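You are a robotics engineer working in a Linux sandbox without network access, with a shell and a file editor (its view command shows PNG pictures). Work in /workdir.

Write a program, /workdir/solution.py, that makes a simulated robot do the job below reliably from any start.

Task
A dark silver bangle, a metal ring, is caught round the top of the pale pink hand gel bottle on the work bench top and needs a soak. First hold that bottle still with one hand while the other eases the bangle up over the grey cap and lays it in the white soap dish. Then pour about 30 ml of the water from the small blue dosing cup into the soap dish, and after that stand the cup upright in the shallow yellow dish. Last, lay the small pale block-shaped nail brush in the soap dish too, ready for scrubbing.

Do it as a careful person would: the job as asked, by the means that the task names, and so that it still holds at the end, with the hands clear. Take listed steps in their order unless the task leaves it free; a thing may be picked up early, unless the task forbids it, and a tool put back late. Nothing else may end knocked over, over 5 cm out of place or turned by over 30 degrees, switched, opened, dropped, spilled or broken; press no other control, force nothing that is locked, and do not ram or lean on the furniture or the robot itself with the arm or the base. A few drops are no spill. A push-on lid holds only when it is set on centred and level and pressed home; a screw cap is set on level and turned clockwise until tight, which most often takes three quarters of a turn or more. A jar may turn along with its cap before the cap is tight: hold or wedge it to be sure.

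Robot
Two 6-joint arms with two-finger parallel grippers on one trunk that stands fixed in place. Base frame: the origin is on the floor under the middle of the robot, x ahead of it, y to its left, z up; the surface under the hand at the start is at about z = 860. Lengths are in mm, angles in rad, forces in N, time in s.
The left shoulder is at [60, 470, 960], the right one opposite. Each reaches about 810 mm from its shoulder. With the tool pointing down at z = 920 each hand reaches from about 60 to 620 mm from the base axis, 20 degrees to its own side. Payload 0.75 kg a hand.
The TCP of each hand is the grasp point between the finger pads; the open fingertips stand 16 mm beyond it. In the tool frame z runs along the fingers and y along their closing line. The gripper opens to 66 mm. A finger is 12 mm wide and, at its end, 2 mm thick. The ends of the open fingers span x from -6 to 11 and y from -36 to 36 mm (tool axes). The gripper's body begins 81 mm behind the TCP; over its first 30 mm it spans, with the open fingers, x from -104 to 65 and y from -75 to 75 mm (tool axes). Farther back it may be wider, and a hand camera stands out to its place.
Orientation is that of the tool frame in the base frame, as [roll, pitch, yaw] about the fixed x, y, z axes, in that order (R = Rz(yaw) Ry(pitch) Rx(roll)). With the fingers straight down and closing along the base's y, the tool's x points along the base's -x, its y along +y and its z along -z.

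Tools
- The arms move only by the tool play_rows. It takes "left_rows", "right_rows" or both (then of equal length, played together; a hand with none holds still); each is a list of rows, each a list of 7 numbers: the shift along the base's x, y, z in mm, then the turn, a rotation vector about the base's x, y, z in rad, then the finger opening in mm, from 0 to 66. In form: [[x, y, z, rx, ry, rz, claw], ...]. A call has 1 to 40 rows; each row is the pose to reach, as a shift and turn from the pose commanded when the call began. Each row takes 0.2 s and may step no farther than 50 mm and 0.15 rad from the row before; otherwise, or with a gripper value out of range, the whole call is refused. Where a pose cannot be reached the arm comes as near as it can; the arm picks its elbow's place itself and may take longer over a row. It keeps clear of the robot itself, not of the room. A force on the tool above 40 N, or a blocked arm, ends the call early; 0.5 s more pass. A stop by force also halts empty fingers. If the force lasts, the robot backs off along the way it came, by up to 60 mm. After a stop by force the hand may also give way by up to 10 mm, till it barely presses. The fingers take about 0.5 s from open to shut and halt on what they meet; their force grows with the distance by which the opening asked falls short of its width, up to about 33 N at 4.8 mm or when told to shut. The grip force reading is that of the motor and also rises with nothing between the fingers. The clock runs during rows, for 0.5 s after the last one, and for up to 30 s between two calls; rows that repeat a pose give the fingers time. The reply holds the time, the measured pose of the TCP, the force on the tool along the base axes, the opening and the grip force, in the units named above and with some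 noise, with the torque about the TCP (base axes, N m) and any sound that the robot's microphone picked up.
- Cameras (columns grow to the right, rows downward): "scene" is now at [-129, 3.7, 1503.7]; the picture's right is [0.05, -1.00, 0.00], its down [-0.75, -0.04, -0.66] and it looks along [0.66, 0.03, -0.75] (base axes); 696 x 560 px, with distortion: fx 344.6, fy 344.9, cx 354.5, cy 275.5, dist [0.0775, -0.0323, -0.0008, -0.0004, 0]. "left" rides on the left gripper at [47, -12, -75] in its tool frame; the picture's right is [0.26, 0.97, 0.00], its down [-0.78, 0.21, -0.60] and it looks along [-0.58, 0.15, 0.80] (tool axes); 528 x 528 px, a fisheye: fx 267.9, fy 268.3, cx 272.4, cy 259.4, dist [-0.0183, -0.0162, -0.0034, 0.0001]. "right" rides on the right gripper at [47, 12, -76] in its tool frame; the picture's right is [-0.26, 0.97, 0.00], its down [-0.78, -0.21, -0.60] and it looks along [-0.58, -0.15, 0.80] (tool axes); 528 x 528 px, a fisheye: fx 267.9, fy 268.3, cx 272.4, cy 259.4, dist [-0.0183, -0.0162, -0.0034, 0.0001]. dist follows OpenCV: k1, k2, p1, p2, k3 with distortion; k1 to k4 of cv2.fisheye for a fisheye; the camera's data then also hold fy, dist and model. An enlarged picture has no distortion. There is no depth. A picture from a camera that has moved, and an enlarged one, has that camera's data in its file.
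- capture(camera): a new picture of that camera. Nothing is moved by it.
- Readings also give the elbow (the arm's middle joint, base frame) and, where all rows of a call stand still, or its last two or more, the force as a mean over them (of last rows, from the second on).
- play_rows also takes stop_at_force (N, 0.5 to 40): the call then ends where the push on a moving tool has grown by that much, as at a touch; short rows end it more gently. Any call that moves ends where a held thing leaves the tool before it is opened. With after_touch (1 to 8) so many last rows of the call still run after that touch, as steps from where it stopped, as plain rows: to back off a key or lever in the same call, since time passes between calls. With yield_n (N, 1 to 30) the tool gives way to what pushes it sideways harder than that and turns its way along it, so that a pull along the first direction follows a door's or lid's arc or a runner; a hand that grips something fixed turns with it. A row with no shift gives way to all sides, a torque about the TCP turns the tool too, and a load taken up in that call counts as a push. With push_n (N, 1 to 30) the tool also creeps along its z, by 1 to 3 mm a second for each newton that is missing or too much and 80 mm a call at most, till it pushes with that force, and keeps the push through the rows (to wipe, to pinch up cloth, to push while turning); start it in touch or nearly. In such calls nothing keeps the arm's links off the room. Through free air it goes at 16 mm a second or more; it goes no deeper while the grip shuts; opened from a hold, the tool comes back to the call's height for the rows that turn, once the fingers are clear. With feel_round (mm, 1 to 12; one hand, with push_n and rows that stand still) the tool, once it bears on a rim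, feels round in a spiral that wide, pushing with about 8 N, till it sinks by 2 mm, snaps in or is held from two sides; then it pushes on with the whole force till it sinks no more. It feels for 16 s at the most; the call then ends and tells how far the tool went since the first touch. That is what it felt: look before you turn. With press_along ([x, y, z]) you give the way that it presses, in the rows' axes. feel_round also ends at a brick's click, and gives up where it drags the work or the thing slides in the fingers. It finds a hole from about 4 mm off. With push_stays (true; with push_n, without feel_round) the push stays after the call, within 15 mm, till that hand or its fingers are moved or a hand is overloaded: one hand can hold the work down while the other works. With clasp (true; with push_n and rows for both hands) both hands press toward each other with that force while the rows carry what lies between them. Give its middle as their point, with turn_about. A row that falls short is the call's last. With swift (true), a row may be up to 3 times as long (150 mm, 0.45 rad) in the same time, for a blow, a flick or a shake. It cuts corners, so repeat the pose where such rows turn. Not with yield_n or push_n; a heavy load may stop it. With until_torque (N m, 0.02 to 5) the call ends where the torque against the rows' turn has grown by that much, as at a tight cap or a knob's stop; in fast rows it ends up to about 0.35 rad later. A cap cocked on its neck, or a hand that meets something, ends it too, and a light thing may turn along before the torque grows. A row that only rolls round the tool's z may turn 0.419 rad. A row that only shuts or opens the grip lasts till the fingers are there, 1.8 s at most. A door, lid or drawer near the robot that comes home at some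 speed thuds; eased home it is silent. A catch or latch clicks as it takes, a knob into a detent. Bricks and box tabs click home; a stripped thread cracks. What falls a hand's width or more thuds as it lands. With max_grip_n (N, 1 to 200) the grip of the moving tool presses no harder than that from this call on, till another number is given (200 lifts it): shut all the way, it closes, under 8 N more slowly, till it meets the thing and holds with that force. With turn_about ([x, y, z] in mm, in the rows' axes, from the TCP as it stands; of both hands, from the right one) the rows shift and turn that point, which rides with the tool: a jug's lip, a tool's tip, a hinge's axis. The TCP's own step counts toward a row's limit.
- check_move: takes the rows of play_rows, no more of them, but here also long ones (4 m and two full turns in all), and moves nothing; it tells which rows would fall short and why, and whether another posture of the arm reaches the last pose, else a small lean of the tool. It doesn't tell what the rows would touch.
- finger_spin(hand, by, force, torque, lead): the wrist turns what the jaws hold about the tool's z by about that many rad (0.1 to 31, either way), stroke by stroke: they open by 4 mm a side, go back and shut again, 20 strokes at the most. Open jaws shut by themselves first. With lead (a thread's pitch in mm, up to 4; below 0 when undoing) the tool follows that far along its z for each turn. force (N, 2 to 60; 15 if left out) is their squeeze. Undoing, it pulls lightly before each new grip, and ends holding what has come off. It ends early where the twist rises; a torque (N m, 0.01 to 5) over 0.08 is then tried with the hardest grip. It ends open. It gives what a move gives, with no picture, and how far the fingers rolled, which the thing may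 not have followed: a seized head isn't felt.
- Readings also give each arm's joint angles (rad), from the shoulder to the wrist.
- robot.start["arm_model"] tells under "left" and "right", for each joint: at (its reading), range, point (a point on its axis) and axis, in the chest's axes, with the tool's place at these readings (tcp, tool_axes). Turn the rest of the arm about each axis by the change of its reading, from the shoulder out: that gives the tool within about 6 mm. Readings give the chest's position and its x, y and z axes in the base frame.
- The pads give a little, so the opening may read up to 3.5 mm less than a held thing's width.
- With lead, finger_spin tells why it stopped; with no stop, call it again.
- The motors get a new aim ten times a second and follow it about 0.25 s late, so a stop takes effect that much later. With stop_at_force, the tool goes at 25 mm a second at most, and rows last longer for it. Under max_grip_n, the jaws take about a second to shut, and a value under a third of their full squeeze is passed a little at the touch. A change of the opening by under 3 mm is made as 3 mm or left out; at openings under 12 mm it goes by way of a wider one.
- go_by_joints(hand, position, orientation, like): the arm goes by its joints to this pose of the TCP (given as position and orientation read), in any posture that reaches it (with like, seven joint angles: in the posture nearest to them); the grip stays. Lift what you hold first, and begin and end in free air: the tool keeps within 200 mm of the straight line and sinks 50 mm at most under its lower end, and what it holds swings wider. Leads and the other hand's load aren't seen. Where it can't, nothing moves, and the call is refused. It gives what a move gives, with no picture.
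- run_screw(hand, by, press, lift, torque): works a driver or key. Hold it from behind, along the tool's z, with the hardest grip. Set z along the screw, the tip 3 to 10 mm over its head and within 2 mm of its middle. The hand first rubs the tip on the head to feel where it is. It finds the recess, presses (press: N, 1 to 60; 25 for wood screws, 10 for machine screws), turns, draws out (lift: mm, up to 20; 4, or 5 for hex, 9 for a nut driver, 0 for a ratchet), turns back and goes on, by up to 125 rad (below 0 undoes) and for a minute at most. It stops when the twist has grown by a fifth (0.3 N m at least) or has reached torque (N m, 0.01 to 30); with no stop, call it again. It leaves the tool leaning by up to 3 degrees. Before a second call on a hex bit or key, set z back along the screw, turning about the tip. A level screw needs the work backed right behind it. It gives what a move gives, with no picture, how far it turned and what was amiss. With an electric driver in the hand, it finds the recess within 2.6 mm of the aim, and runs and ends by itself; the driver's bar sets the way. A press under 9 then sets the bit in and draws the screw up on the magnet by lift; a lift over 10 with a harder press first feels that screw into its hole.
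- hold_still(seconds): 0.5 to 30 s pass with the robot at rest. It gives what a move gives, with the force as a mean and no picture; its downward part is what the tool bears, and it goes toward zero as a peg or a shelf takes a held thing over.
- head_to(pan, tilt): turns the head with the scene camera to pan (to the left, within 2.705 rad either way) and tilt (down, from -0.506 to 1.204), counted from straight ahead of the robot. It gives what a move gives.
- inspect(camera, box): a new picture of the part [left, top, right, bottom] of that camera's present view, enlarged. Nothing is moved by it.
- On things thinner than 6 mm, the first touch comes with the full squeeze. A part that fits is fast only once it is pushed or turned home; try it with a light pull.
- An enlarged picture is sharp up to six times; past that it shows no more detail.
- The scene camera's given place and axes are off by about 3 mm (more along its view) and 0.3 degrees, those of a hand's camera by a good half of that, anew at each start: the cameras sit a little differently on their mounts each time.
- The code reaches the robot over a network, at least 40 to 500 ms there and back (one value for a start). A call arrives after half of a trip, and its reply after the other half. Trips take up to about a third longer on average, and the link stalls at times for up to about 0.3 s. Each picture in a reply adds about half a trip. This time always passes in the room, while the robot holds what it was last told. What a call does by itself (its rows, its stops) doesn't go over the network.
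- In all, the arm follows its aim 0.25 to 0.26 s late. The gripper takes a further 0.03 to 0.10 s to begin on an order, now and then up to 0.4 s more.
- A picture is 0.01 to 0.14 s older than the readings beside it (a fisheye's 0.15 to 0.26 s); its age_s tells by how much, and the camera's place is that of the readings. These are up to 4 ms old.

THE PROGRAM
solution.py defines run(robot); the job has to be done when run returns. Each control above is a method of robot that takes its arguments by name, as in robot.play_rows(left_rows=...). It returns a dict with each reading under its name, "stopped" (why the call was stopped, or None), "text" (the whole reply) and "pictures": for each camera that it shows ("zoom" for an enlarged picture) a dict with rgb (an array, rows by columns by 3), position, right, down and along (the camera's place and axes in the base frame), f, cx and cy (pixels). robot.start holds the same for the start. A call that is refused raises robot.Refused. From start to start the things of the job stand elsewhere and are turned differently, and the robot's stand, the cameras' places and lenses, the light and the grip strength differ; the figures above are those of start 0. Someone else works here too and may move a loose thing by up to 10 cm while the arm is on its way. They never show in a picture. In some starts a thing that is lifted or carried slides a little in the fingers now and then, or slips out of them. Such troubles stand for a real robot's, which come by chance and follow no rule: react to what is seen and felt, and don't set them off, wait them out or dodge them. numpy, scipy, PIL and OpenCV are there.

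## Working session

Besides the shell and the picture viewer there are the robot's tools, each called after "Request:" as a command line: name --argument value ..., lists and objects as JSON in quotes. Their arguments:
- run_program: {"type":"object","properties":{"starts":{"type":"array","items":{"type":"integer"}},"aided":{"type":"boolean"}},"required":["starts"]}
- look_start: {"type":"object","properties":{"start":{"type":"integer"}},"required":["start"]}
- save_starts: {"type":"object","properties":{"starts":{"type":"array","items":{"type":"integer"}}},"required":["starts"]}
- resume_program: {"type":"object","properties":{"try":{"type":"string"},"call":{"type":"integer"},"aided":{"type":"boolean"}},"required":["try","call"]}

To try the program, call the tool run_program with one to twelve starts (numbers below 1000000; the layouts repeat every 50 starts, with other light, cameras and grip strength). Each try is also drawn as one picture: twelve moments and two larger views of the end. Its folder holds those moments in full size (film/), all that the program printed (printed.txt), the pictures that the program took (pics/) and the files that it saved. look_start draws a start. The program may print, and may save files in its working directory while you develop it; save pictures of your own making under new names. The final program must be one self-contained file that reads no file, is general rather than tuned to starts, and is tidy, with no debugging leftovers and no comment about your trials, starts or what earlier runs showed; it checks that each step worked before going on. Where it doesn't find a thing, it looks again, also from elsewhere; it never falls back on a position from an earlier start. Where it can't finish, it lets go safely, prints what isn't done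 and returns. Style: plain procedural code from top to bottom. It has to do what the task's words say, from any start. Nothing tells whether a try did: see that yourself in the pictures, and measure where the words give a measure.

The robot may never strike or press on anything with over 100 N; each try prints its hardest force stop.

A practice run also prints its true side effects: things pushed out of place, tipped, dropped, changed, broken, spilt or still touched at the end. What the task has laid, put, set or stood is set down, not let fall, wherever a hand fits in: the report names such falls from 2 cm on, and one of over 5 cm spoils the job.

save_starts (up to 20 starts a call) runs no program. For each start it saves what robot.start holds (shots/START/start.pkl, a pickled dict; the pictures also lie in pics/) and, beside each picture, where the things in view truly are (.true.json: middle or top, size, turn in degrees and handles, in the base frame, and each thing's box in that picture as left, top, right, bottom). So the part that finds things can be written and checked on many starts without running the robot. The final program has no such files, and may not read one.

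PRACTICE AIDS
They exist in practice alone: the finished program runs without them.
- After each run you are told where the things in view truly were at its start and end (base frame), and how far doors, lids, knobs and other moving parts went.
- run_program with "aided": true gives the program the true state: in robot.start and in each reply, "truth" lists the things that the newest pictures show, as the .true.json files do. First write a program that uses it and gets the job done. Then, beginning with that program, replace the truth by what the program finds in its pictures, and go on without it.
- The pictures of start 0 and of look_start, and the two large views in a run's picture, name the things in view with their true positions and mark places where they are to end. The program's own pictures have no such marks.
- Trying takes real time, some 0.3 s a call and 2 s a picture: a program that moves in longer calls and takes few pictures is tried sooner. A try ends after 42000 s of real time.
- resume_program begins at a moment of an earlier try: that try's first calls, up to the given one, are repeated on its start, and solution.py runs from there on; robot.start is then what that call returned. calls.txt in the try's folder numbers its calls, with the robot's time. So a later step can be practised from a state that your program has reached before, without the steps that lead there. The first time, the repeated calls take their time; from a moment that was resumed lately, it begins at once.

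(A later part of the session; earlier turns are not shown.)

```bash
cd /workdir; cat -n src/c_*.py; cat -n src/d_*.py
```

```text
     1	# ---------------------------------------------------------------- arms
     2	
     3	SHOULDERS = {"left": np.array([60.0, 470.0, 960.0]), "right": np.array([60.0, -470.0, 960.0])}
     4	UPPER_ARM, KINK, FOREARM, WRIST_TO_TCP = 305.9, 0.197, 300.0, 200.0
     5	# How far the readings may be off, in the six joints and in a shift and a turn of the tool,
     6	# and how much of that may change over each mm that the tool goes.
     7	READING_DOUBT = np.diag([0.014, 0.004, 0.004, 0.035, 0.025, 0.036, 4, 4, 4, *[0.012] * 3]) ** 2
     8	DRIFT = READING_DOUBT * np.repeat([0.00004, 0.0006], 6)
     9	
    10	
    11	def tool_at(side, joints):
    12	    waist, shoulder, elbow, twist, bend, roll = joints
    13	    plane = turned(-waist * UP)
    14	    upper, fore = (plane @ turned([0, shoulder + angle, 0]) for angle in (KINK, elbow))
    15	    turn = fore @ turned(-twist * UP) @ turned([0, bend, 0]) @ turned(-roll * UP)
    16	    return pose_of(SHOULDERS[side] + UPPER_ARM * upper[:, 2] + FOREARM * fore[:, 2]
    17	                   + WRIST_TO_TCP * turn[:, 2], turn)
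    18	
    19	
    20	def wrist_of(side, pose):
    21	    return pose[:3, 3] - WRIST_TO_TCP * pose[:3, 2] - SHOULDERS[side]
    22	
    23	
    24	def joints_at(side, pose):
    25	    wrist = wrist_of(side, pose)
    26	    fold = np.arccos(np.clip((wrist @ wrist - UPPER_ARM ** 2 - FOREARM ** 2)
    27	                             / (2 * UPPER_ARM * FOREARM), -1, 0.98))
    28	    upper = (np.arctan2(np.hypot(*wrist[:2]), wrist[2])
    29	             - np.arctan2(FOREARM * np.sin(fold), UPPER_ARM + FOREARM * np.cos(fold)))
    30	    turn = (turned(bearing(wrist) * UP) @ turned([0, upper + fold, 0])).T @ pose[:3, :3]
    31	    return np.array([-bearing(wrist), upper - KINK, fold + KINK, -bearing(turn[:, 2]),
    32	                     tilt_of(turn), np.arctan2(-turn[2, 1], -turn[2, 0])])
    33	
    34	
    35	def friction_at(side, pose):
    36	    """By how much each joint trails its aim, to either side."""
    37	    shoulder = 0.0055 + 0.00003 * np.hypot(*wrist_of(side, pose)[:2])
    38	    return np.array([0.002, shoulder, 0.007, 0.001, 0.003, 0.001])
    39	
    40	
    41	def influence(side, pose):
    42	    """How each error of the readings shifts and turns the tool at a pose."""
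    43	    joints = joints_at(side, pose)
    44	    steps = [step_between(tool_at(side, joints), tool_at(side, joints + 1e-4 * joint)) / 1e-4
    45	             for joint in np.eye(6)]
    46	    return np.hstack([np.transpose(steps), np.eye(6)])
    47	
    48	
    49	def new_arm(robot, side):
    50	    """An arm's state. error is what its readings are seen to be off by, and doubt the covariance
    51	    of that. slack is how far each joint's aim is pushed into its friction.
    52	    mount is the camera's pose on the tool as given, and eye as measured against the open fingers.
    53	    load names the thing in the fingers, and hold is its pose on the tool."""
    54	    arm = SimpleNamespace(robot=robot, side=side, claw=OPEN, error=np.zeros(12),
    55	                          doubt=READING_DOUBT, slack=np.zeros(6), load=None, hold=None)
    56	    take_readings(arm, robot.start)
    57	    view = view_of(robot.start["pictures"][side])
    58	    view["pose"] = arm.mount = inverse(arm.read) @ view["pose"]
    59	    motion, match = align(view, [("fingers", np.eye(4))], np.zeros(3), [3, 3, 3, 0, 0, 0], 6)
    60	    arm.eye = inverse(motion) @ arm.mount if match > 0.5 else arm.mount
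    61	    return arm
    62	
    63	
    64	def take_readings(arm, reply):
    65	    turn = Rotation.from_euler("xyz", reply[arm.side + "_orientation"]).as_matrix()
    66	    arm.read = pose_of(reply[arm.side + "_position"], turn)
    67	    arm.width = reply[arm.side + "_width"]
    68	
    69	
    70	def tool_of(arm):
    71	    return stepped(arm.read, influence(arm.side, arm.read) @ arm.error)
    72	
    73	
    74	def play(arm, steps, **options):
    75	    rows = [[*map(float, step), float(arm.claw)] for step in steps]
    76	    reply = arm.robot.play_rows(**{arm.side + "_rows": rows}, **options)
    77	    take_readings(arm, reply)
    78	    if arm.load and arm.width < 2.5:
    79	        lost, arm.load = arm.load, None
    80	        raise Setback(f"the {lost} has slipped out of the fingers")
    81	    if reply["stopped"]:
    82	        arm.slack = np.zeros(6)
    83	        raise Setback(f"the {arm.side} arm was stopped: {reply['stopped']}")
    84	
    85	
    86	def move(arm, goal, speed=30.0, rest=1):
    87	    """A smooth, straight move at up to that many mm a row, and so many rows at rest. Each joint
    88	    is aimed ahead by its friction, so that one that turns back does not stick."""
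    89	    start, end = arm.read, goal
    90	    for _ in range(3):
    91	        end = stepped(goal, -influence(arm.side, end) @ arm.error)
    92	    step = step_between(start, end)
    93	    length = max(np.linalg.norm(step[:3]), 330 * np.linalg.norm(step[3:]))
    94	    count = int(1.3 * length / speed) + 2
    95	    if count + rest > 37 or np.linalg.norm(step[3:]) > 2.6:
    96	        move(arm, between(tool_of(arm), goal, 0.5), speed, 0)
    97	        return move(arm, goal, speed, rest)
    98	    joints = joints_at(arm.side, start)
    99	    aim = tool_at(arm.side, joints + arm.slack)
   100	    steps = [np.zeros(6)]
   101	    for share in np.linspace(0, 1, count + 1)[1:]:
   102	        pose = between(start, end, share - 0.3 * np.sin(2 * np.pi * share) / (2 * np.pi))
   103	        joints, before = joints_at(arm.side, pose), joints
   104	        friction = friction_at(arm.side, pose)
   105	        arm.slack = np.clip(arm.slack + 8 * (joints - before), -friction, friction)
   106	        step = step_between(aim, tool_at(arm.side, joints + arm.slack))
   107	        change = step - steps[-1]
   108	        parts = int(max(np.linalg.norm(change[:3]) / 49, np.linalg.norm(change[3:]) / 0.145)) + 1
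   109	        steps += list(np.linspace(steps[-1], step, parts + 1)[1:])
   110	    arm.doubt = arm.doubt + length * DRIFT
   111	    play(arm, (steps[1:] + [steps[-1]] * rest)[:40])
   112	    if rest and gap(tool_of(arm), goal) > 35:
   113	        take_back(arm, goal[:3, 3] - tool_of(arm)[:3, 3])
   114	        raise Setback(f"the {arm.side} hand is held up on its way")
   115	
   116	
   117	def settle(arm, goal, tolerance, tries=3):
   118	    """Move until the tool is within the tolerance, given as one length or along its axes,
   119	    or rests on something."""
   120	    for _ in range(tries):
   121	        if np.linalg.norm(carried(inverse(goal), tool_of(arm)[:3, 3]) / tolerance) < 1:
   122	            return
   123	        missing = goal[:3, 3] - tool_of(arm)[:3, 3]
   124	        move(arm, goal, 20)
   125	        if (goal[:3, 3] - tool_of(arm)[:3, 3]) @ missing > 0.75 * missing @ missing:
   126	            return take_back(arm, 2 * missing)
   127	
   128	
   129	def take_back(arm, push):
   130	    """Draw the aim back by as much as it lies beyond what the tool has met."""
   131	    play(arm, [np.r_[-share * push, 0, 0, 0] for share in (0.25, 0.5, 0.75, 1)])
   132	
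   133	
   134	def set_claw(arm, opening, force=None):
   135	    arm.claw = opening
   136	    play(arm, [np.zeros(6)], **({"max_grip_n": force} if force else {}))
     1	# ---------------------------------------------------------------- room to move
     2	
     3	def surface(profile, narrowing=1.0):
     4	    """Points all over a round or oval thing whose profile is given as (radius, height)."""
     5	    return np.vstack([oval(radius, narrowing * radius, z, int(1.5 * radius) + 1)
     6	                      for start, end in zip(profile, profile[1:])
     7	                      for radius, z in np.linspace(start, end,
     8	                                                   int(np.hypot(*np.subtract(end, start)) / 4) + 2)])
     9	
    10	
    11	def block(low, high, spacing):
    12	    """Points all over a box between two corners."""
    13	    axes = [np.linspace(a, b, int((b - a) / spacing) + 2) for a, b in zip(low, high)]
    14	    points = np.stack(np.meshgrid(*axes), -1).reshape(-1, 3)
    15	    return points[((points == low) | (points == high)).any(1)]
    16	
    17	
    18	SHAPES = {
    19	    "bottle": surface([(BOTTLE_RADIUS, 0), (BOTTLE_RADIUS, 82), (13, 112), (CAP_RADIUS, 120),
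    20	                       (CAP_RADIUS, BOTTLE_HEIGHT), (0, BOTTLE_HEIGHT)]),
    21	    "bangle": np.vstack([circle(RING_RADIUS + x, z) for x, z, _ in circle(RING_TUBE, 0, 8)]),
    22	    "cup": surface([(0, 0), (CUP_FOOT_RADIUS, 0), (CUP_RIM_RADIUS, CUP_HEIGHT)]),
    23	    "soap dish": surface([(0, 0), (42, 0), (SOAP_AXES[0], 34), (SOAP_AXES[0], SOAP_HEIGHT),
    24	                          (SOAP_AXES[0] - SOAP_WALL, SOAP_HEIGHT)], SOAP_AXES[1] / SOAP_AXES[0]),
    25	    "yellow dish": block((-58, -43, 0), (58, 43, YELLOW_HEIGHT), 6),
    26	    "brush": block((-25, -12, 0), (25, 12, BRUSH_HEIGHT), 4),
    27	}
    28	HAND_PARTS = [block((-26, -76, -104), (26, 76, -66), 20), block((26, -25, -102), (65, 25, -74), 20),
    29	              block((-106, -24, -144), (-26, 24, -98), 20), block((-40, -26, -230), (26, 26, -104), 30)]
    30	HAND = np.vstack(HAND_PARTS)
    31	TRAVEL_HEIGHT = BENCH + 200
    32	COST_LIMIT = 60
    33	PARKED = {"left": np.array([300.0, 480.0, 1150.0]), "right": np.array([300.0, -480.0, 1150.0])}
    34	
    35	
    36	def finger_points(width):
    37	    return np.vstack([finger_corners(side, width, back) for side in (-1, 1)
    38	                      for back in (0, 4, 8, 13, 19, 26, 34, 43, 53, 65, 78)])
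    39	
    40	
    41	def load_points(name, hold):
    42	    return carried(hold, SHAPES[name][::3]) if name else np.zeros((0, 3))
    43	
    44	
    45	def end_points(arm, width):
    46	    return np.vstack([finger_points(width), load_points(arm.load, arm.hold)])
    47	
    48	
    49	def room_for(job, arm, touched):
    50	    """What the hand's body must keep clear of, and what its fingers and their load must."""
    51	    other = job.right if arm is job.left else job.left
    52	    points = {name: carried(pose, SHAPES[name]) for name, pose in job.things.items()}
    53	    points["hand"] = carried(tool_of(other), np.vstack([HAND, finger_points(other.width)]))
    54	    return (cKDTree(np.vstack(list(points.values()))),
    55	            cKDTree(np.vstack([p for name, p in points.items() if name not in touched])))
    56	
    57	
    58	def strain(side, poses):
    59	    """How near a series of poses takes the arm to its limits; about 1 is still easy."""
    60	    joints = np.array([joints_at(side, pose) for pose in poses])
    61	    reach = np.linalg.norm([wrist_of(side, pose) for pose in poses], axis=1)
    62	    excess = np.array([(reach.max() - 550) / 22, (reach.max() - 588) / 3, (240 - reach.min()) / 40,
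    63	                       (0.42 - joints[:, 4].min()) / 0.12, (joints[:, 4].max() - 1.9) / 0.1,
    64	                       (abs(joints[:, [3, 5]]).max() - 2.4) / 0.2,
    65	                       (abs(np.diff(joints, axis=0)).max(initial=0) - 1.4) / 0.5])
    66	    return np.sum(np.maximum(excess, 0) ** 2)
    67	
    68	
    69	def crowding(job, room, poses, ends):
    70	    """How near a series of poses takes the hand, and the points at its end, to other things."""
    71	    body, ends = (np.vstack([carried(pose, points) for pose in poses]) for points in (HAND, ends))
    72	
    73	    def nearest(tree, points):
    74	        return min(tree.query(points, distance_upper_bound=50)[0].min(), 50)
    75	
    76	    clutter = nearest(job.clutter, np.vstack([body, ends]))
    77	    shares = np.array([nearest(room[0], body) / 26, nearest(room[1], ends) / 14,
    78	                       (body[:, 2].min() - BENCH) / 24])
    79	    return (np.sum(14 * np.maximum(1 - shares, 0) ** 2 + 30 * np.maximum(1 - 2 * shares, 0) ** 2)
    80	            + 4 * (1 - clutter / 50) ** 2 + 12 * max(1 - clutter / 18, 0) ** 2)
    81	
    82	
    83	def best_of(job, side, room, options, ends, limit=np.inf):
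    84	    """The best of some options, each given as (cost, poses), with strain and crowding added.
    85	    After a setback the costs are shaken up, so that the same way is not tried again."""
    86	    shake = 3 * job.attempt * np.random.default_rng(job.attempt).random(len(options))
    87	    options = [(cost + extra, poses) for (cost, poses), extra in zip(options, shake)]
    88	    best = (limit, None)
    89	    for cost, poses in sorted(options, key=lambda option: option[0]):
    90	        if cost < best[0]:
    91	            cost += strain(side, poses)
    92	        if cost < best[0]:
    93	            cost += crowding(job, room, poses, ends)
    94	        if cost < best[0]:
    95	            best = (cost, poses)
    96	    return best
    97	
    98	
    99	def cheapest(job, arm, options, width, touched=(), limit=COST_LIMIT):
   100	    room = room_for(job, arm, touched)
   101	    _, poses = best_of(job, arm.side, room, options, end_points(arm, width), limit)
   102	    if poses is None:
   103	        raise Setback(f"the {arm.side} hand finds no free way")
   104	    return poses
   105	
   106	
   107	def effort(start, end):
   108	    return np.linalg.norm(step_between(start, end)[3:]) + gap(start, end) / 200
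   109	
   110	
   111	def way(start, end, count=4):
   112	    return [between(start, end, share) for share in np.linspace(0, 1, count)]
   113	
   114	
   115	def travel(arm, goal):
   116	    """Move high above the things; by way of the parking place where a joint would wrap round."""
   117	    joints = np.array([joints_at(arm.side, pose) for pose in way(tool_of(arm), goal, 30)])
   118	    if abs(np.diff(joints, axis=0)).max() > 1.5 and arm.load != "cup":
   119	        twist = (joints[0, 5] + joints[-1, 5] + joints[0, 3] + joints[-1, 3]) / 2
   120	        halfway = between(tool_of(arm), goal, 0.5)[:3, 3]
   121	        place = SHOULDERS[arm.side] + 400 * heading(bearing(halfway - SHOULDERS[arm.side]))
   122	        azimuth = bearing(place - SHOULDERS[arm.side])
   123	        move(arm, pose_of(place + 150 * UP, tool_turn(azimuth, 0.2, -np.clip(twist, -2, 2))), 45, 0)
   124	    move(arm, goal, 22 if arm.load == "cup" else 45, 2)
   125	
   126	
   127	def rise(job, arm):
   128	    """Take the hand up to where it can travel, drawing it back as far as it needs."""
   129	    start = tool_of(arm)
   130	    if start[2, 3] < TRAVEL_HEIGHT - 12:
   131	        top = shifted(start, (TRAVEL_HEIGHT - start[2, 3]) * UP)
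   132	        options = [(np.linalg.norm(shift) / 100, way(start, shifted(top, shift), 7)[1:])
   133	                   for radius in (0, 30, 60, 100) for shift in circle(radius, 0, 8)]
   134	        goal = cheapest(job, arm, options, arm.width, limit=np.inf)[-1]
   135	        move(arm, goal, 22 if arm.load == "cup" else 40, 0)
   136	
   137	
   138	def park(job, arm):
   139	    """Take the hand out of the scene camera's way; a cup stays upright."""
   140	    rise(job, arm)
   141	    goal = pose_of(PARKED[arm.side], tool_turn(0, 0))
   142	    if arm.load == "cup":
   143	        goal = pose_of(PARKED[arm.side] + [130, -60, -40], cup_turn(arm, -0.3))
   144	    if gap(tool_of(arm), goal) > 30:
   145	        travel(arm, goal)
   146	
   147	
   148	def cup_turn(arm, azimuth):
   149	    """The tool's turn that holds its cup upright, with the fingers toward an azimuth."""
   150	    turn = arm.hold[:3, :3].T
   151	    return turned((azimuth - bearing(turn[:, 2])) * UP) @ turn
   152	
   153	
   154	def lookout(job, arm, name, near):
   155	    """A pose at travel height from which the hand's camera sees a thing, with a free way down."""
   156	    forward = heading(bearing(near[:3, 2] + 0.2 * unit(near[:3, 3] - SHOULDERS[arm.side])))
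   157	    best_sight = [0.14 if arm.load == "cup" else -0.12, 0, 1]
   158	    options = []
   159	    pitches = (0,) if arm.load == "cup" else (-0.25, 0, 0.25, 0.5)
   160	    left = np.cross(UP, forward)
   161	    for pitch, back, aside in itertools.product(pitches, range(-30, 200, 30), range(-60, 61, 30)):
   162	        pose = pose_of([*(near[:3, 3] - back * forward + aside * left)[:2], TRAVEL_HEIGHT],
   163	                       turned(pitch * left) @ near[:3, :3])
   164	        sight = carried(inverse(pose), centre_of(name, job.things[name])) - arm.eye[:3, 3]
   165	        options.append(((angle_between(sight, best_sight) / 0.3) ** 2 + abs(back) / 150
   166	                        + abs(aside) / 50 + abs(pitch), way(pose, near, 6)))
   167	    return cheapest(job, arm, options, arm.width)[0]
```

```bash
cd /workdir; cat -n src/e_*.py
```

```text
     1	
     2	
     3	# ---------------------------------------------------------------- taking pictures
     4	
     5	def scene_view(job):
     6	    return view_of(job.robot.capture(camera="scene")["pictures"]["scene"])
     7	
     8	
     9	def zoom_on(job, scene, point):
    10	    """An enlarged picture of the scene round a point."""
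    11	    size = np.array([116, 94])
    12	    corner = np.clip(project(scene, point)[0] - size / 2, 0, scene["hidden"].shape[::-1] - size)
    13	    box = [int(value) for value in (*corner, *(corner + size))]
    14	    return view_of(job.robot.inspect(camera="scene", box=box)["pictures"]["zoom"])
    15	
    16	
    17	def hand_view(arm):
    18	    """A picture from the hand, without the part that the hand itself covers."""
    19	    view = view_of(arm.robot.capture(camera=arm.side)["pictures"][arm.side])
    20	    arm.read = view["pose"] @ inverse(arm.mount)
    21	    view["pose"] = tool_of(arm) @ arm.eye
    22	    for side, back in itertools.product((-1, 1), range(0, 80, 20)):
    23	        hide(view, carried(tool_of(arm), [*finger_corners(side, arm.width, back),
    24	                                          *finger_corners(side, arm.width, back + 20)]))
    25	    view["hidden"] = cv2.dilate(view["hidden"], np.ones((5, 5), np.uint8))
    26	    rows, columns = np.indices(view["hidden"].shape)
    27	    view["hidden"][(np.hypot(rows - 264, columns - 264) > 258) | (rows > 440)] = 1
    28	    return view
    29	
    30	
    31	def fit(view, things, spread, search=0):
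    32	    """The motion that best lays things, given as (name, pose), on the view, and the share of
    33	    their outlines that it matches. Guesses are tried up to search mm across the line of sight."""
    34	    centre = centre_of(*things[0])
    35	    sight = unit(centre - view["pose"][:3, 3]) if spread[2] else UP
    36	    across = unit(np.cross(sight, view["pose"][:3, 1]))
    37	
    38	    def merit(result):
    39	        distance = np.linalg.norm(carried(result[0], centre) - centre)
    40	        return result[1] - 0.08 * (distance / max(search, 18)) ** 2
    41	
    42	    def tried_round(start, radii, reach):
    43	        results = []
    44	        for radius in radii:
    45	            for x, y, _ in circle(radius, 0, max(radius * 2 // 3, 6) if radius else 1):
    46	                guess = shifted(start, x * across + y * np.cross(sight, across))
    47	                motion, match = align(view, [(name, guess @ pose) for name, pose in things],
    48	                                      carried(guess, centre), spread, reach)
    49	                results.append((motion @ guess, match))
    50	        return sorted(results, key=merit, reverse=True)
    51	
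    52	    rough = tried_round(np.eye(4), range(0, int(search) + 1, 9), 7)
    53	    starts = []
    54	    for motion, match in rough:
    55	        apart = [np.linalg.norm(carried(motion, centre) - carried(s, centre)) for s in starts]
    56	        if len(starts) < 3 and match >= 0.7 * rough[0][1] and min(apart, default=np.inf) > 4:
    57	            starts.append(motion)
    58	    fine = max((tried_round(start, (0, 4) if search else (0,), 3)[0] for start in starts), key=merit)
    59	    return fine if merit(fine) > merit(rough[0]) - 0.02 else rough[0]
    60	
    61	
    62	def standing(name):
    63	    """How far a thing that stands on the bench may be from a guess."""
    64	    return [7, 7, 0, 0, 0, 0.15 * (name in OBLONG)]
    65	
    66	
    67	# ---------------------------------------------------------------- surveying the bench
    68	
    69	OVERTURNED = pose_of(BRUSH_HEIGHT * UP, turned([np.pi, 0, 0]))
    70	
    71	
    72	def likely_places(job, view, name, area=BENCH_AREA):
    73	    """A brush that has fallen may also lie with its wooden back up."""
    74	    level = BENCH + RING_TUBE * (name == "bangle")
    75	    places = [pose for likeness, pose in candidates(view, name, area, level) if likeness > 0.2]
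    76	    if name == "brush" and name in job.lifted:
    77	        places += [pose @ OVERTURNED for _, pose in candidates(view, "back of brush", area)]
    78	    return places
    79	
    80	
    81	def placed(job, view, name, guess):
    82	    """The match and the pose of a thing that stands near a guess, however it is turned."""
    83	    level = BENCH + RING_TUBE * (name == "bangle")
    84	    if name == "cup" and gap(guess, job.things.get("yellow dish", np.eye(4))) < 40:
    85	        level += YELLOW_FLOOR
    86	    if name == "yellow dish" and "cup" in job.things:
    87	        hide(view, carried(job.things["cup"], SHAPES["cup"]))
    88	    lie = OVERTURNED if name == "brush" and guess[2, 2] < 0 else np.eye(4)
    89	    best = (-1, None)
    90	    for yaw in bearing(guess[:, 0]) + np.radians([0, 30, -30, 60, -60, 90]):
    91	        pose = pose_of([*guess[:2, 3], level], turned(yaw * UP)) @ lie
    92	        motion, match = fit(view, [(name, pose)], standing(name), 27)
    93	        if match > best[0]:
    94	            best = (match, motion @ pose)
    95	        if name not in OBLONG or match > SURE[name] + 0.08:
    96	            break
    97	    return best
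    98	
    99	
   100	def seen_from_head(job, scene, name):
   101	    """The pose of a thing that stands on the bench, or None."""
   102	    best = (SURE[name], None)
   103	    known = [job.things[name]] if name in job.things else []
   104	    for guess in known + likely_places(job, scene, name):
   105	        match, pose = placed(job, zoom_on(job, scene, centre_of(name, guess)), name, guess)
   106	        if match > best[0]:
   107	            best = (match, pose)
   108	        if match > SURE[name] + 0.08:
   109	            break
   110	    return best[1]
   111	
   112	
   113	def seen_from_above(job, name):
   114	    """The same, from a free hand that looks down on one part of the bench after another."""
   115	    for arm, side in ((job.left, 1), (job.right, -1)):
   116	        if arm.load or arm is job.holder:
   117	            continue
   118	        for x, y in np.array([[300, 280], [300, 70], [480, 70], [480, 280]]) * [1, side]:
   119	            outward = bearing([x, y, 0] - SHOULDERS[arm.side])
   120	            travel(arm, pose_of([x, y, TRAVEL_HEIGHT] - 60 * heading(outward),
   121	                                tool_turn(outward, 0.35)))
   122	            view = hand_view(arm)
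   123	            for guess in likely_places(job, view, name, (x - 130, x + 130, y - 130, y + 130)):
   124	                _, pose = placed(job, view, name, guess)
   125	                if fit(view, [(name, pose)], [10, 10, 10, 0.05, 0.05, 0])[1] > SURE[name] + 0.2:
   126	                    park(job, arm)
   127	                    return pose
   128	        park(job, arm)
   129	    return None
   130	
   131	
   132	def unmoved(job, scene, name):
   133	    if name not in job.things:
   134	        return False
   135	    pose = job.things[name]
   136	    motion, match = fit(scene, [(name, pose)], standing(name))
   137	    return match > 0.6 and gap(motion @ pose, pose) < 6
   138	
   139	
   140	def seen_on_bottle(job, scene):
   141	    """The bangle sits level on the bottle's shoulder or, once it has fallen back, askew."""
   142	    seat = shifted(job.things["bottle"], RING_SEAT * UP)
   143	    zoom, best = zoom_on(job, scene, seat[:3, 3]), (SURE["bangle"], None)
   144	    for tilt in [np.zeros(3), *circle(0.24, 0, 8 * ("bangle" in job.lifted))]:
   145	        guess = turned_about(seat[:3, 3] - 22 * UP, tilt) @ seat
   146	        motion, match = fit(zoom, [("bangle", guess)], [1, 1, 1, 0.1, 0.1, 0])
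   147	        if match > best[0]:
   148	            best = (match, seat if tilt_of(motion @ guess) < 0.08 else motion @ guess)
   149	    return best[1]
   150	
   151	
   152	def seen_in_soap_dish(job, scene, name):
   153	    """In the white dish the bangle shows by its darkness, and the brush by its wooden back."""
   154	    dish = job.things["soap dish"]
   155	    zoom = zoom_on(job, scene, centre_of("soap dish", dish))
   156	    hide(zoom, carried(dish, oval(*np.subtract(SOAP_AXES, SOAP_WALL + 2), SOAP_HEIGHT)))
   157	    sign = -np.log(zoom["smooth"][..., 1] + 6) if name == "bangle" else -2 * zoom["blueness"]
   158	    sign = sign[zoom["hidden"] > 0]
   159	    seen = np.mean(sign > np.median(sign) + 0.5) > 0.008
   160	    return shifted(dish, IN_DISH[name] * UP) if seen else None
   161	
   162	
   163	def find(job, scene, name):
   164	    """Look for a thing wherever the job so far may have brought it."""
   165	    pose = None
   166	    if name == "bangle" and "bottle" in job.things and name not in job.laid:
   167	        pose = seen_on_bottle(job, scene)
   168	    if pose is None and name in job.lifted and name in IN_DISH:
   169	        pose = seen_in_soap_dish(job, scene, name)
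   170	    return seen_from_head(job, scene, name) if pose is None else pose
   171	
   172	
   173	def survey(job, *needed):
   174	    """Find the things anew, with the hands out of the way; search on for those needed."""
   175	    for arm in (job.left, job.right):
   176	        if arm is not job.holder:
   177	            park(job, arm)
   178	    scene = scene_view(job)
   179	    for name in ("bottle", "soap dish", "bangle", "cup", "yellow dish", "brush"):
   180	        if name in (job.left.load, job.right.load) or name == "bottle" and job.holder:
   181	            continue
   182	        if name not in needed and (name in job.laid or unmoved(job, scene, name)):
   183	            continue
   184	        pose = find(job, scene, name)
   185	        if pose is None and name in needed:
   186	            pose = seen_from_above(job, name)
   187	            if pose is None:
   188	                raise Setback(f"the {name} is not found")
   189	        if pose is not None:
   190	            job.things[name] = pose
   191	    if not job.holder:
   192	        job.clutter = clutter_in(job, scene)
   193	    return scene
   194	
   195	
   196	def clutter_in(job, scene):
   197	    """Points that fill all the room which unknown things on the bench may take up."""
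   198	    for name, pose in job.things.items():
   199	        hide(scene, carried(pose, SHAPES[name]))
   200	    known = cv2.dilate(scene["hidden"], np.ones((9, 9), np.uint8))
   201	    grid = np.moveaxis(np.mgrid[100:780:6, -480:500:6, BENCH:BENCH + 1][..., 0], 0, -1)
   202	
   203	    def seen_at(image, z):
   204	        pixels = project(scene, grid.reshape(-1, 3) + z * UP)
   205	        return sampled(image, pixels.reshape(len(grid), -1, 2))
   206	
   207	    bare = seen_at(scene["bare"], 0)
   208	    taken = np.uint8((bare < 0.4) & (np.cumsum(bare > 0.9, 0) > 5) & (seen_at(known, 0) == 0))
   209	    taken = cv2.morphologyEx(taken, cv2.MORPH_OPEN, np.ones((2, 2), np.uint8)) > 0
   210	    points = [np.zeros((1, 3))]
   211	    for z in range(0, 160, 12):
   212	        taken &= seen_at(scene["bare"], z) < 0.6
   213	        points.append(grid[taken] + z * UP)
   214	    return cKDTree(np.vstack(points))
   215	
   216	
   217	def lies_in(job, name, dish, radius):
   218	    place = centre_of(name, job.things[name]) - job.things[dish][:3, 3]
   219	    return np.hypot(*place[:2]) < radius and place[2] < SOAP_HEIGHT
   220	
   221	
   222	def on_bottle(job):
   223	    return "bangle" in job.things and gap(
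   224	        job.things["bangle"], shifted(job.things["bottle"], RING_SEAT * UP)) < 30
   225	
   226	
   227	# ---------------------------------------------------------------- steering a hand by sight
   228	
   229	def check_load(arm, view):
   230	    """Find out whether the load has slid in the fingers, and leave it out of the view."""
   231	    own = {**view, "pose": arm.eye}
   232	    if arm.load == "cup":
   233	        own["hidden"] = own["black"] = np.zeros_like(view["hidden"])
   234	    _, unmoved = fit(own, [(arm.load, arm.hold)], [0.2, 0.2, 0.2, 0, 0, 0])
   235	    best, held = max(unmoved + 0.08, SURE[arm.load]), arm.hold
   236	    pivot, swings = centre_of(arm.load, held), [(0, 0, 9), (0, -0.15, 0), (0, 0.15, 0)]
   237	    if arm.load == "bangle":
   238	        pivot = TIP - 5 * UP
   239	        swings = itertools.product((0, -0.15, 0.15, -0.3, 0.3), (0, -0.2, 0.2), (0,))
   240	    for droop, pitch, search in swings:
   241	        guess = turned_about(pivot, [droop, pitch, 0]) @ held
   242	        motion, match = fit(own, [(arm.load, guess)], [4, 1.5, 4, 0.15, 0.25, 0.08], search)
   243	        if match > best:
   244	            best, arm.hold = match, motion @ guess
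   245	    points = carried(tool_of(arm) @ arm.hold, SHAPES[arm.load])
   246	    if arm.load == "bangle":
   247	        sections = points.reshape(8, -1, 3)
   248	        for k in range(sections.shape[1]):
   249	            hide(view, sections[:, [k - 1, k]].reshape(-1, 3))
   250	    else:
   251	        hide(view, points)
   252	
   253	
   254	def look(job, arm, name):
   255	    """Correct where the hand is taken to be by where its camera sees a thing."""
   256	    view, things = hand_view(arm), [(name, job.things[name])]
   257	    if arm.load:
   258	        check_load(arm, view)
   259	    if name in ("bottle", "bangle") and on_bottle(job):
   260	        things = [("front of bangle", job.things["bangle"]), ("bottle", job.things["bottle"])]
   261	        things = things[::-1] if name == "bottle" else things
   262	    centre = centre_of(*things[0])
   263	    effect = influence(arm.side, arm.read)
   264	    effect[:3] += np.cross(effect[3:].T, centre - tool_of(arm)[:3, 3]).T
   265	    expected = effect @ arm.doubt @ effect.T
   266	    limit = np.sqrt(3 * np.trace(expected[:3, :3])) + 14
   267	    motion, match = fit(view, things, [10, 10, 10, 0.05, 0.05, 0.08 * (name in OBLONG)],
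   268	                        min(limit, 45))
   269	    miss = np.r_[centre - carried(motion, centre), -turn_of(motion)]
   270	    if match < SURE[name] or np.linalg.norm(miss[:3]) > limit:
   271	        arm.doubt = arm.doubt + READING_DOUBT / 3
   272	        raise Setback(f"the {arm.side} hand does not see the {name} where it was")
   273	    sight = centre - view["pose"][:3, 3]
   274	    noise = np.diag([0.4, 0.4, 0.4, 0.025, 0.025, 0.035 if name in OBLONG else 9]) ** 2
   275	    noise[:3, :3] += np.outer(sight, sight) * 0.008 ** 2
   276	    gain = arm.doubt @ effect.T @ np.linalg.inv(expected + noise)
   277	    arm.error = arm.error + gain @ miss
   278	    arm.doubt = arm.doubt - gain @ effect @ arm.doubt + 100 * DRIFT
   279	
   280	
   281	# ---------------------------------------------------------------- water
   282	
   283	def cup_cells():
   284	    """Points spread evenly through the inside of the cup, and the ml that each stands for."""
   285	    low, high = np.array([[-24, -24, CUP_FLOOR], [24, 24, CUP_HEIGHT]])
   286	    points = low + (high - low) * (np.arange(30000)[:, None] * [0.81917, 0.67104, 0.5497] % 1)
   287	    inside = np.hypot(*points[:, :2].T) < cup_radius(points[:, 2]) - CUP_WALL
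   288	    return points[inside], np.prod(high - low) / 1000 / len(points)
   289	
   290	
   291	CUP_CELLS, CELL_ML = cup_cells()
   292	
   293	
   294	def water_under(cup, level):
   295	    return CELL_ML * np.sum(carried(cup, CUP_CELLS)[:, 2] < level)
   296	
   297	
   298	def lip_of(cup):
   299	    rim = carried(cup, circle(CUP_RIM_RADIUS - CUP_WALL, CUP_HEIGHT, 120))
   300	    return rim[rim[:, 2].argmin()]
   301	
   302	
   303	def water_seen(view, cup):
   304	    """The ml in the cup, from the line where its far wall turns from blue to grey."""
   305	    eye = carried(inverse(cup), view["pose"][:3, 3])
   306	    wall = np.array([z * UP + (cup_radius(z) - CUP_WALL) * heading(bearing(-eye) + angle)
   307	                     for z in np.arange(CUP_FLOOR, CUP_HEIGHT - 1.5, 0.2)
   308	                     for angle in np.linspace(-0.6, 0.6, 25)])
   309	    at_rim = wall + (eye - wall) * (CUP_HEIGHT - wall[:, 2:]) / (eye[2] - wall[:, 2:])
   310	    wall = carried(cup, wall[np.hypot(*at_rim[:, :2].T) < CUP_RIM_RADIUS - CUP_WALL - 1.5])
   311	    blueness = sampled(view["blueness"], project(view, wall)[None])[0]
   312	    levels, steps = np.arange(wall[:, 2].min(), wall[:, 2].max(), 0.1), []
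   313	    for level in levels:
   314	        above, below = (blueness[abs(wall[:, 2] - level - side) < 1.5] for side in (1.5, -1.5))
   315	        steps.append(above.mean() - below.mean() if min(len(above), len(below)) > 60 else 0)
   316	    return water_under(cup, levels[np.argmax(steps)]) if max(steps) > 0.1 else 0.0
```

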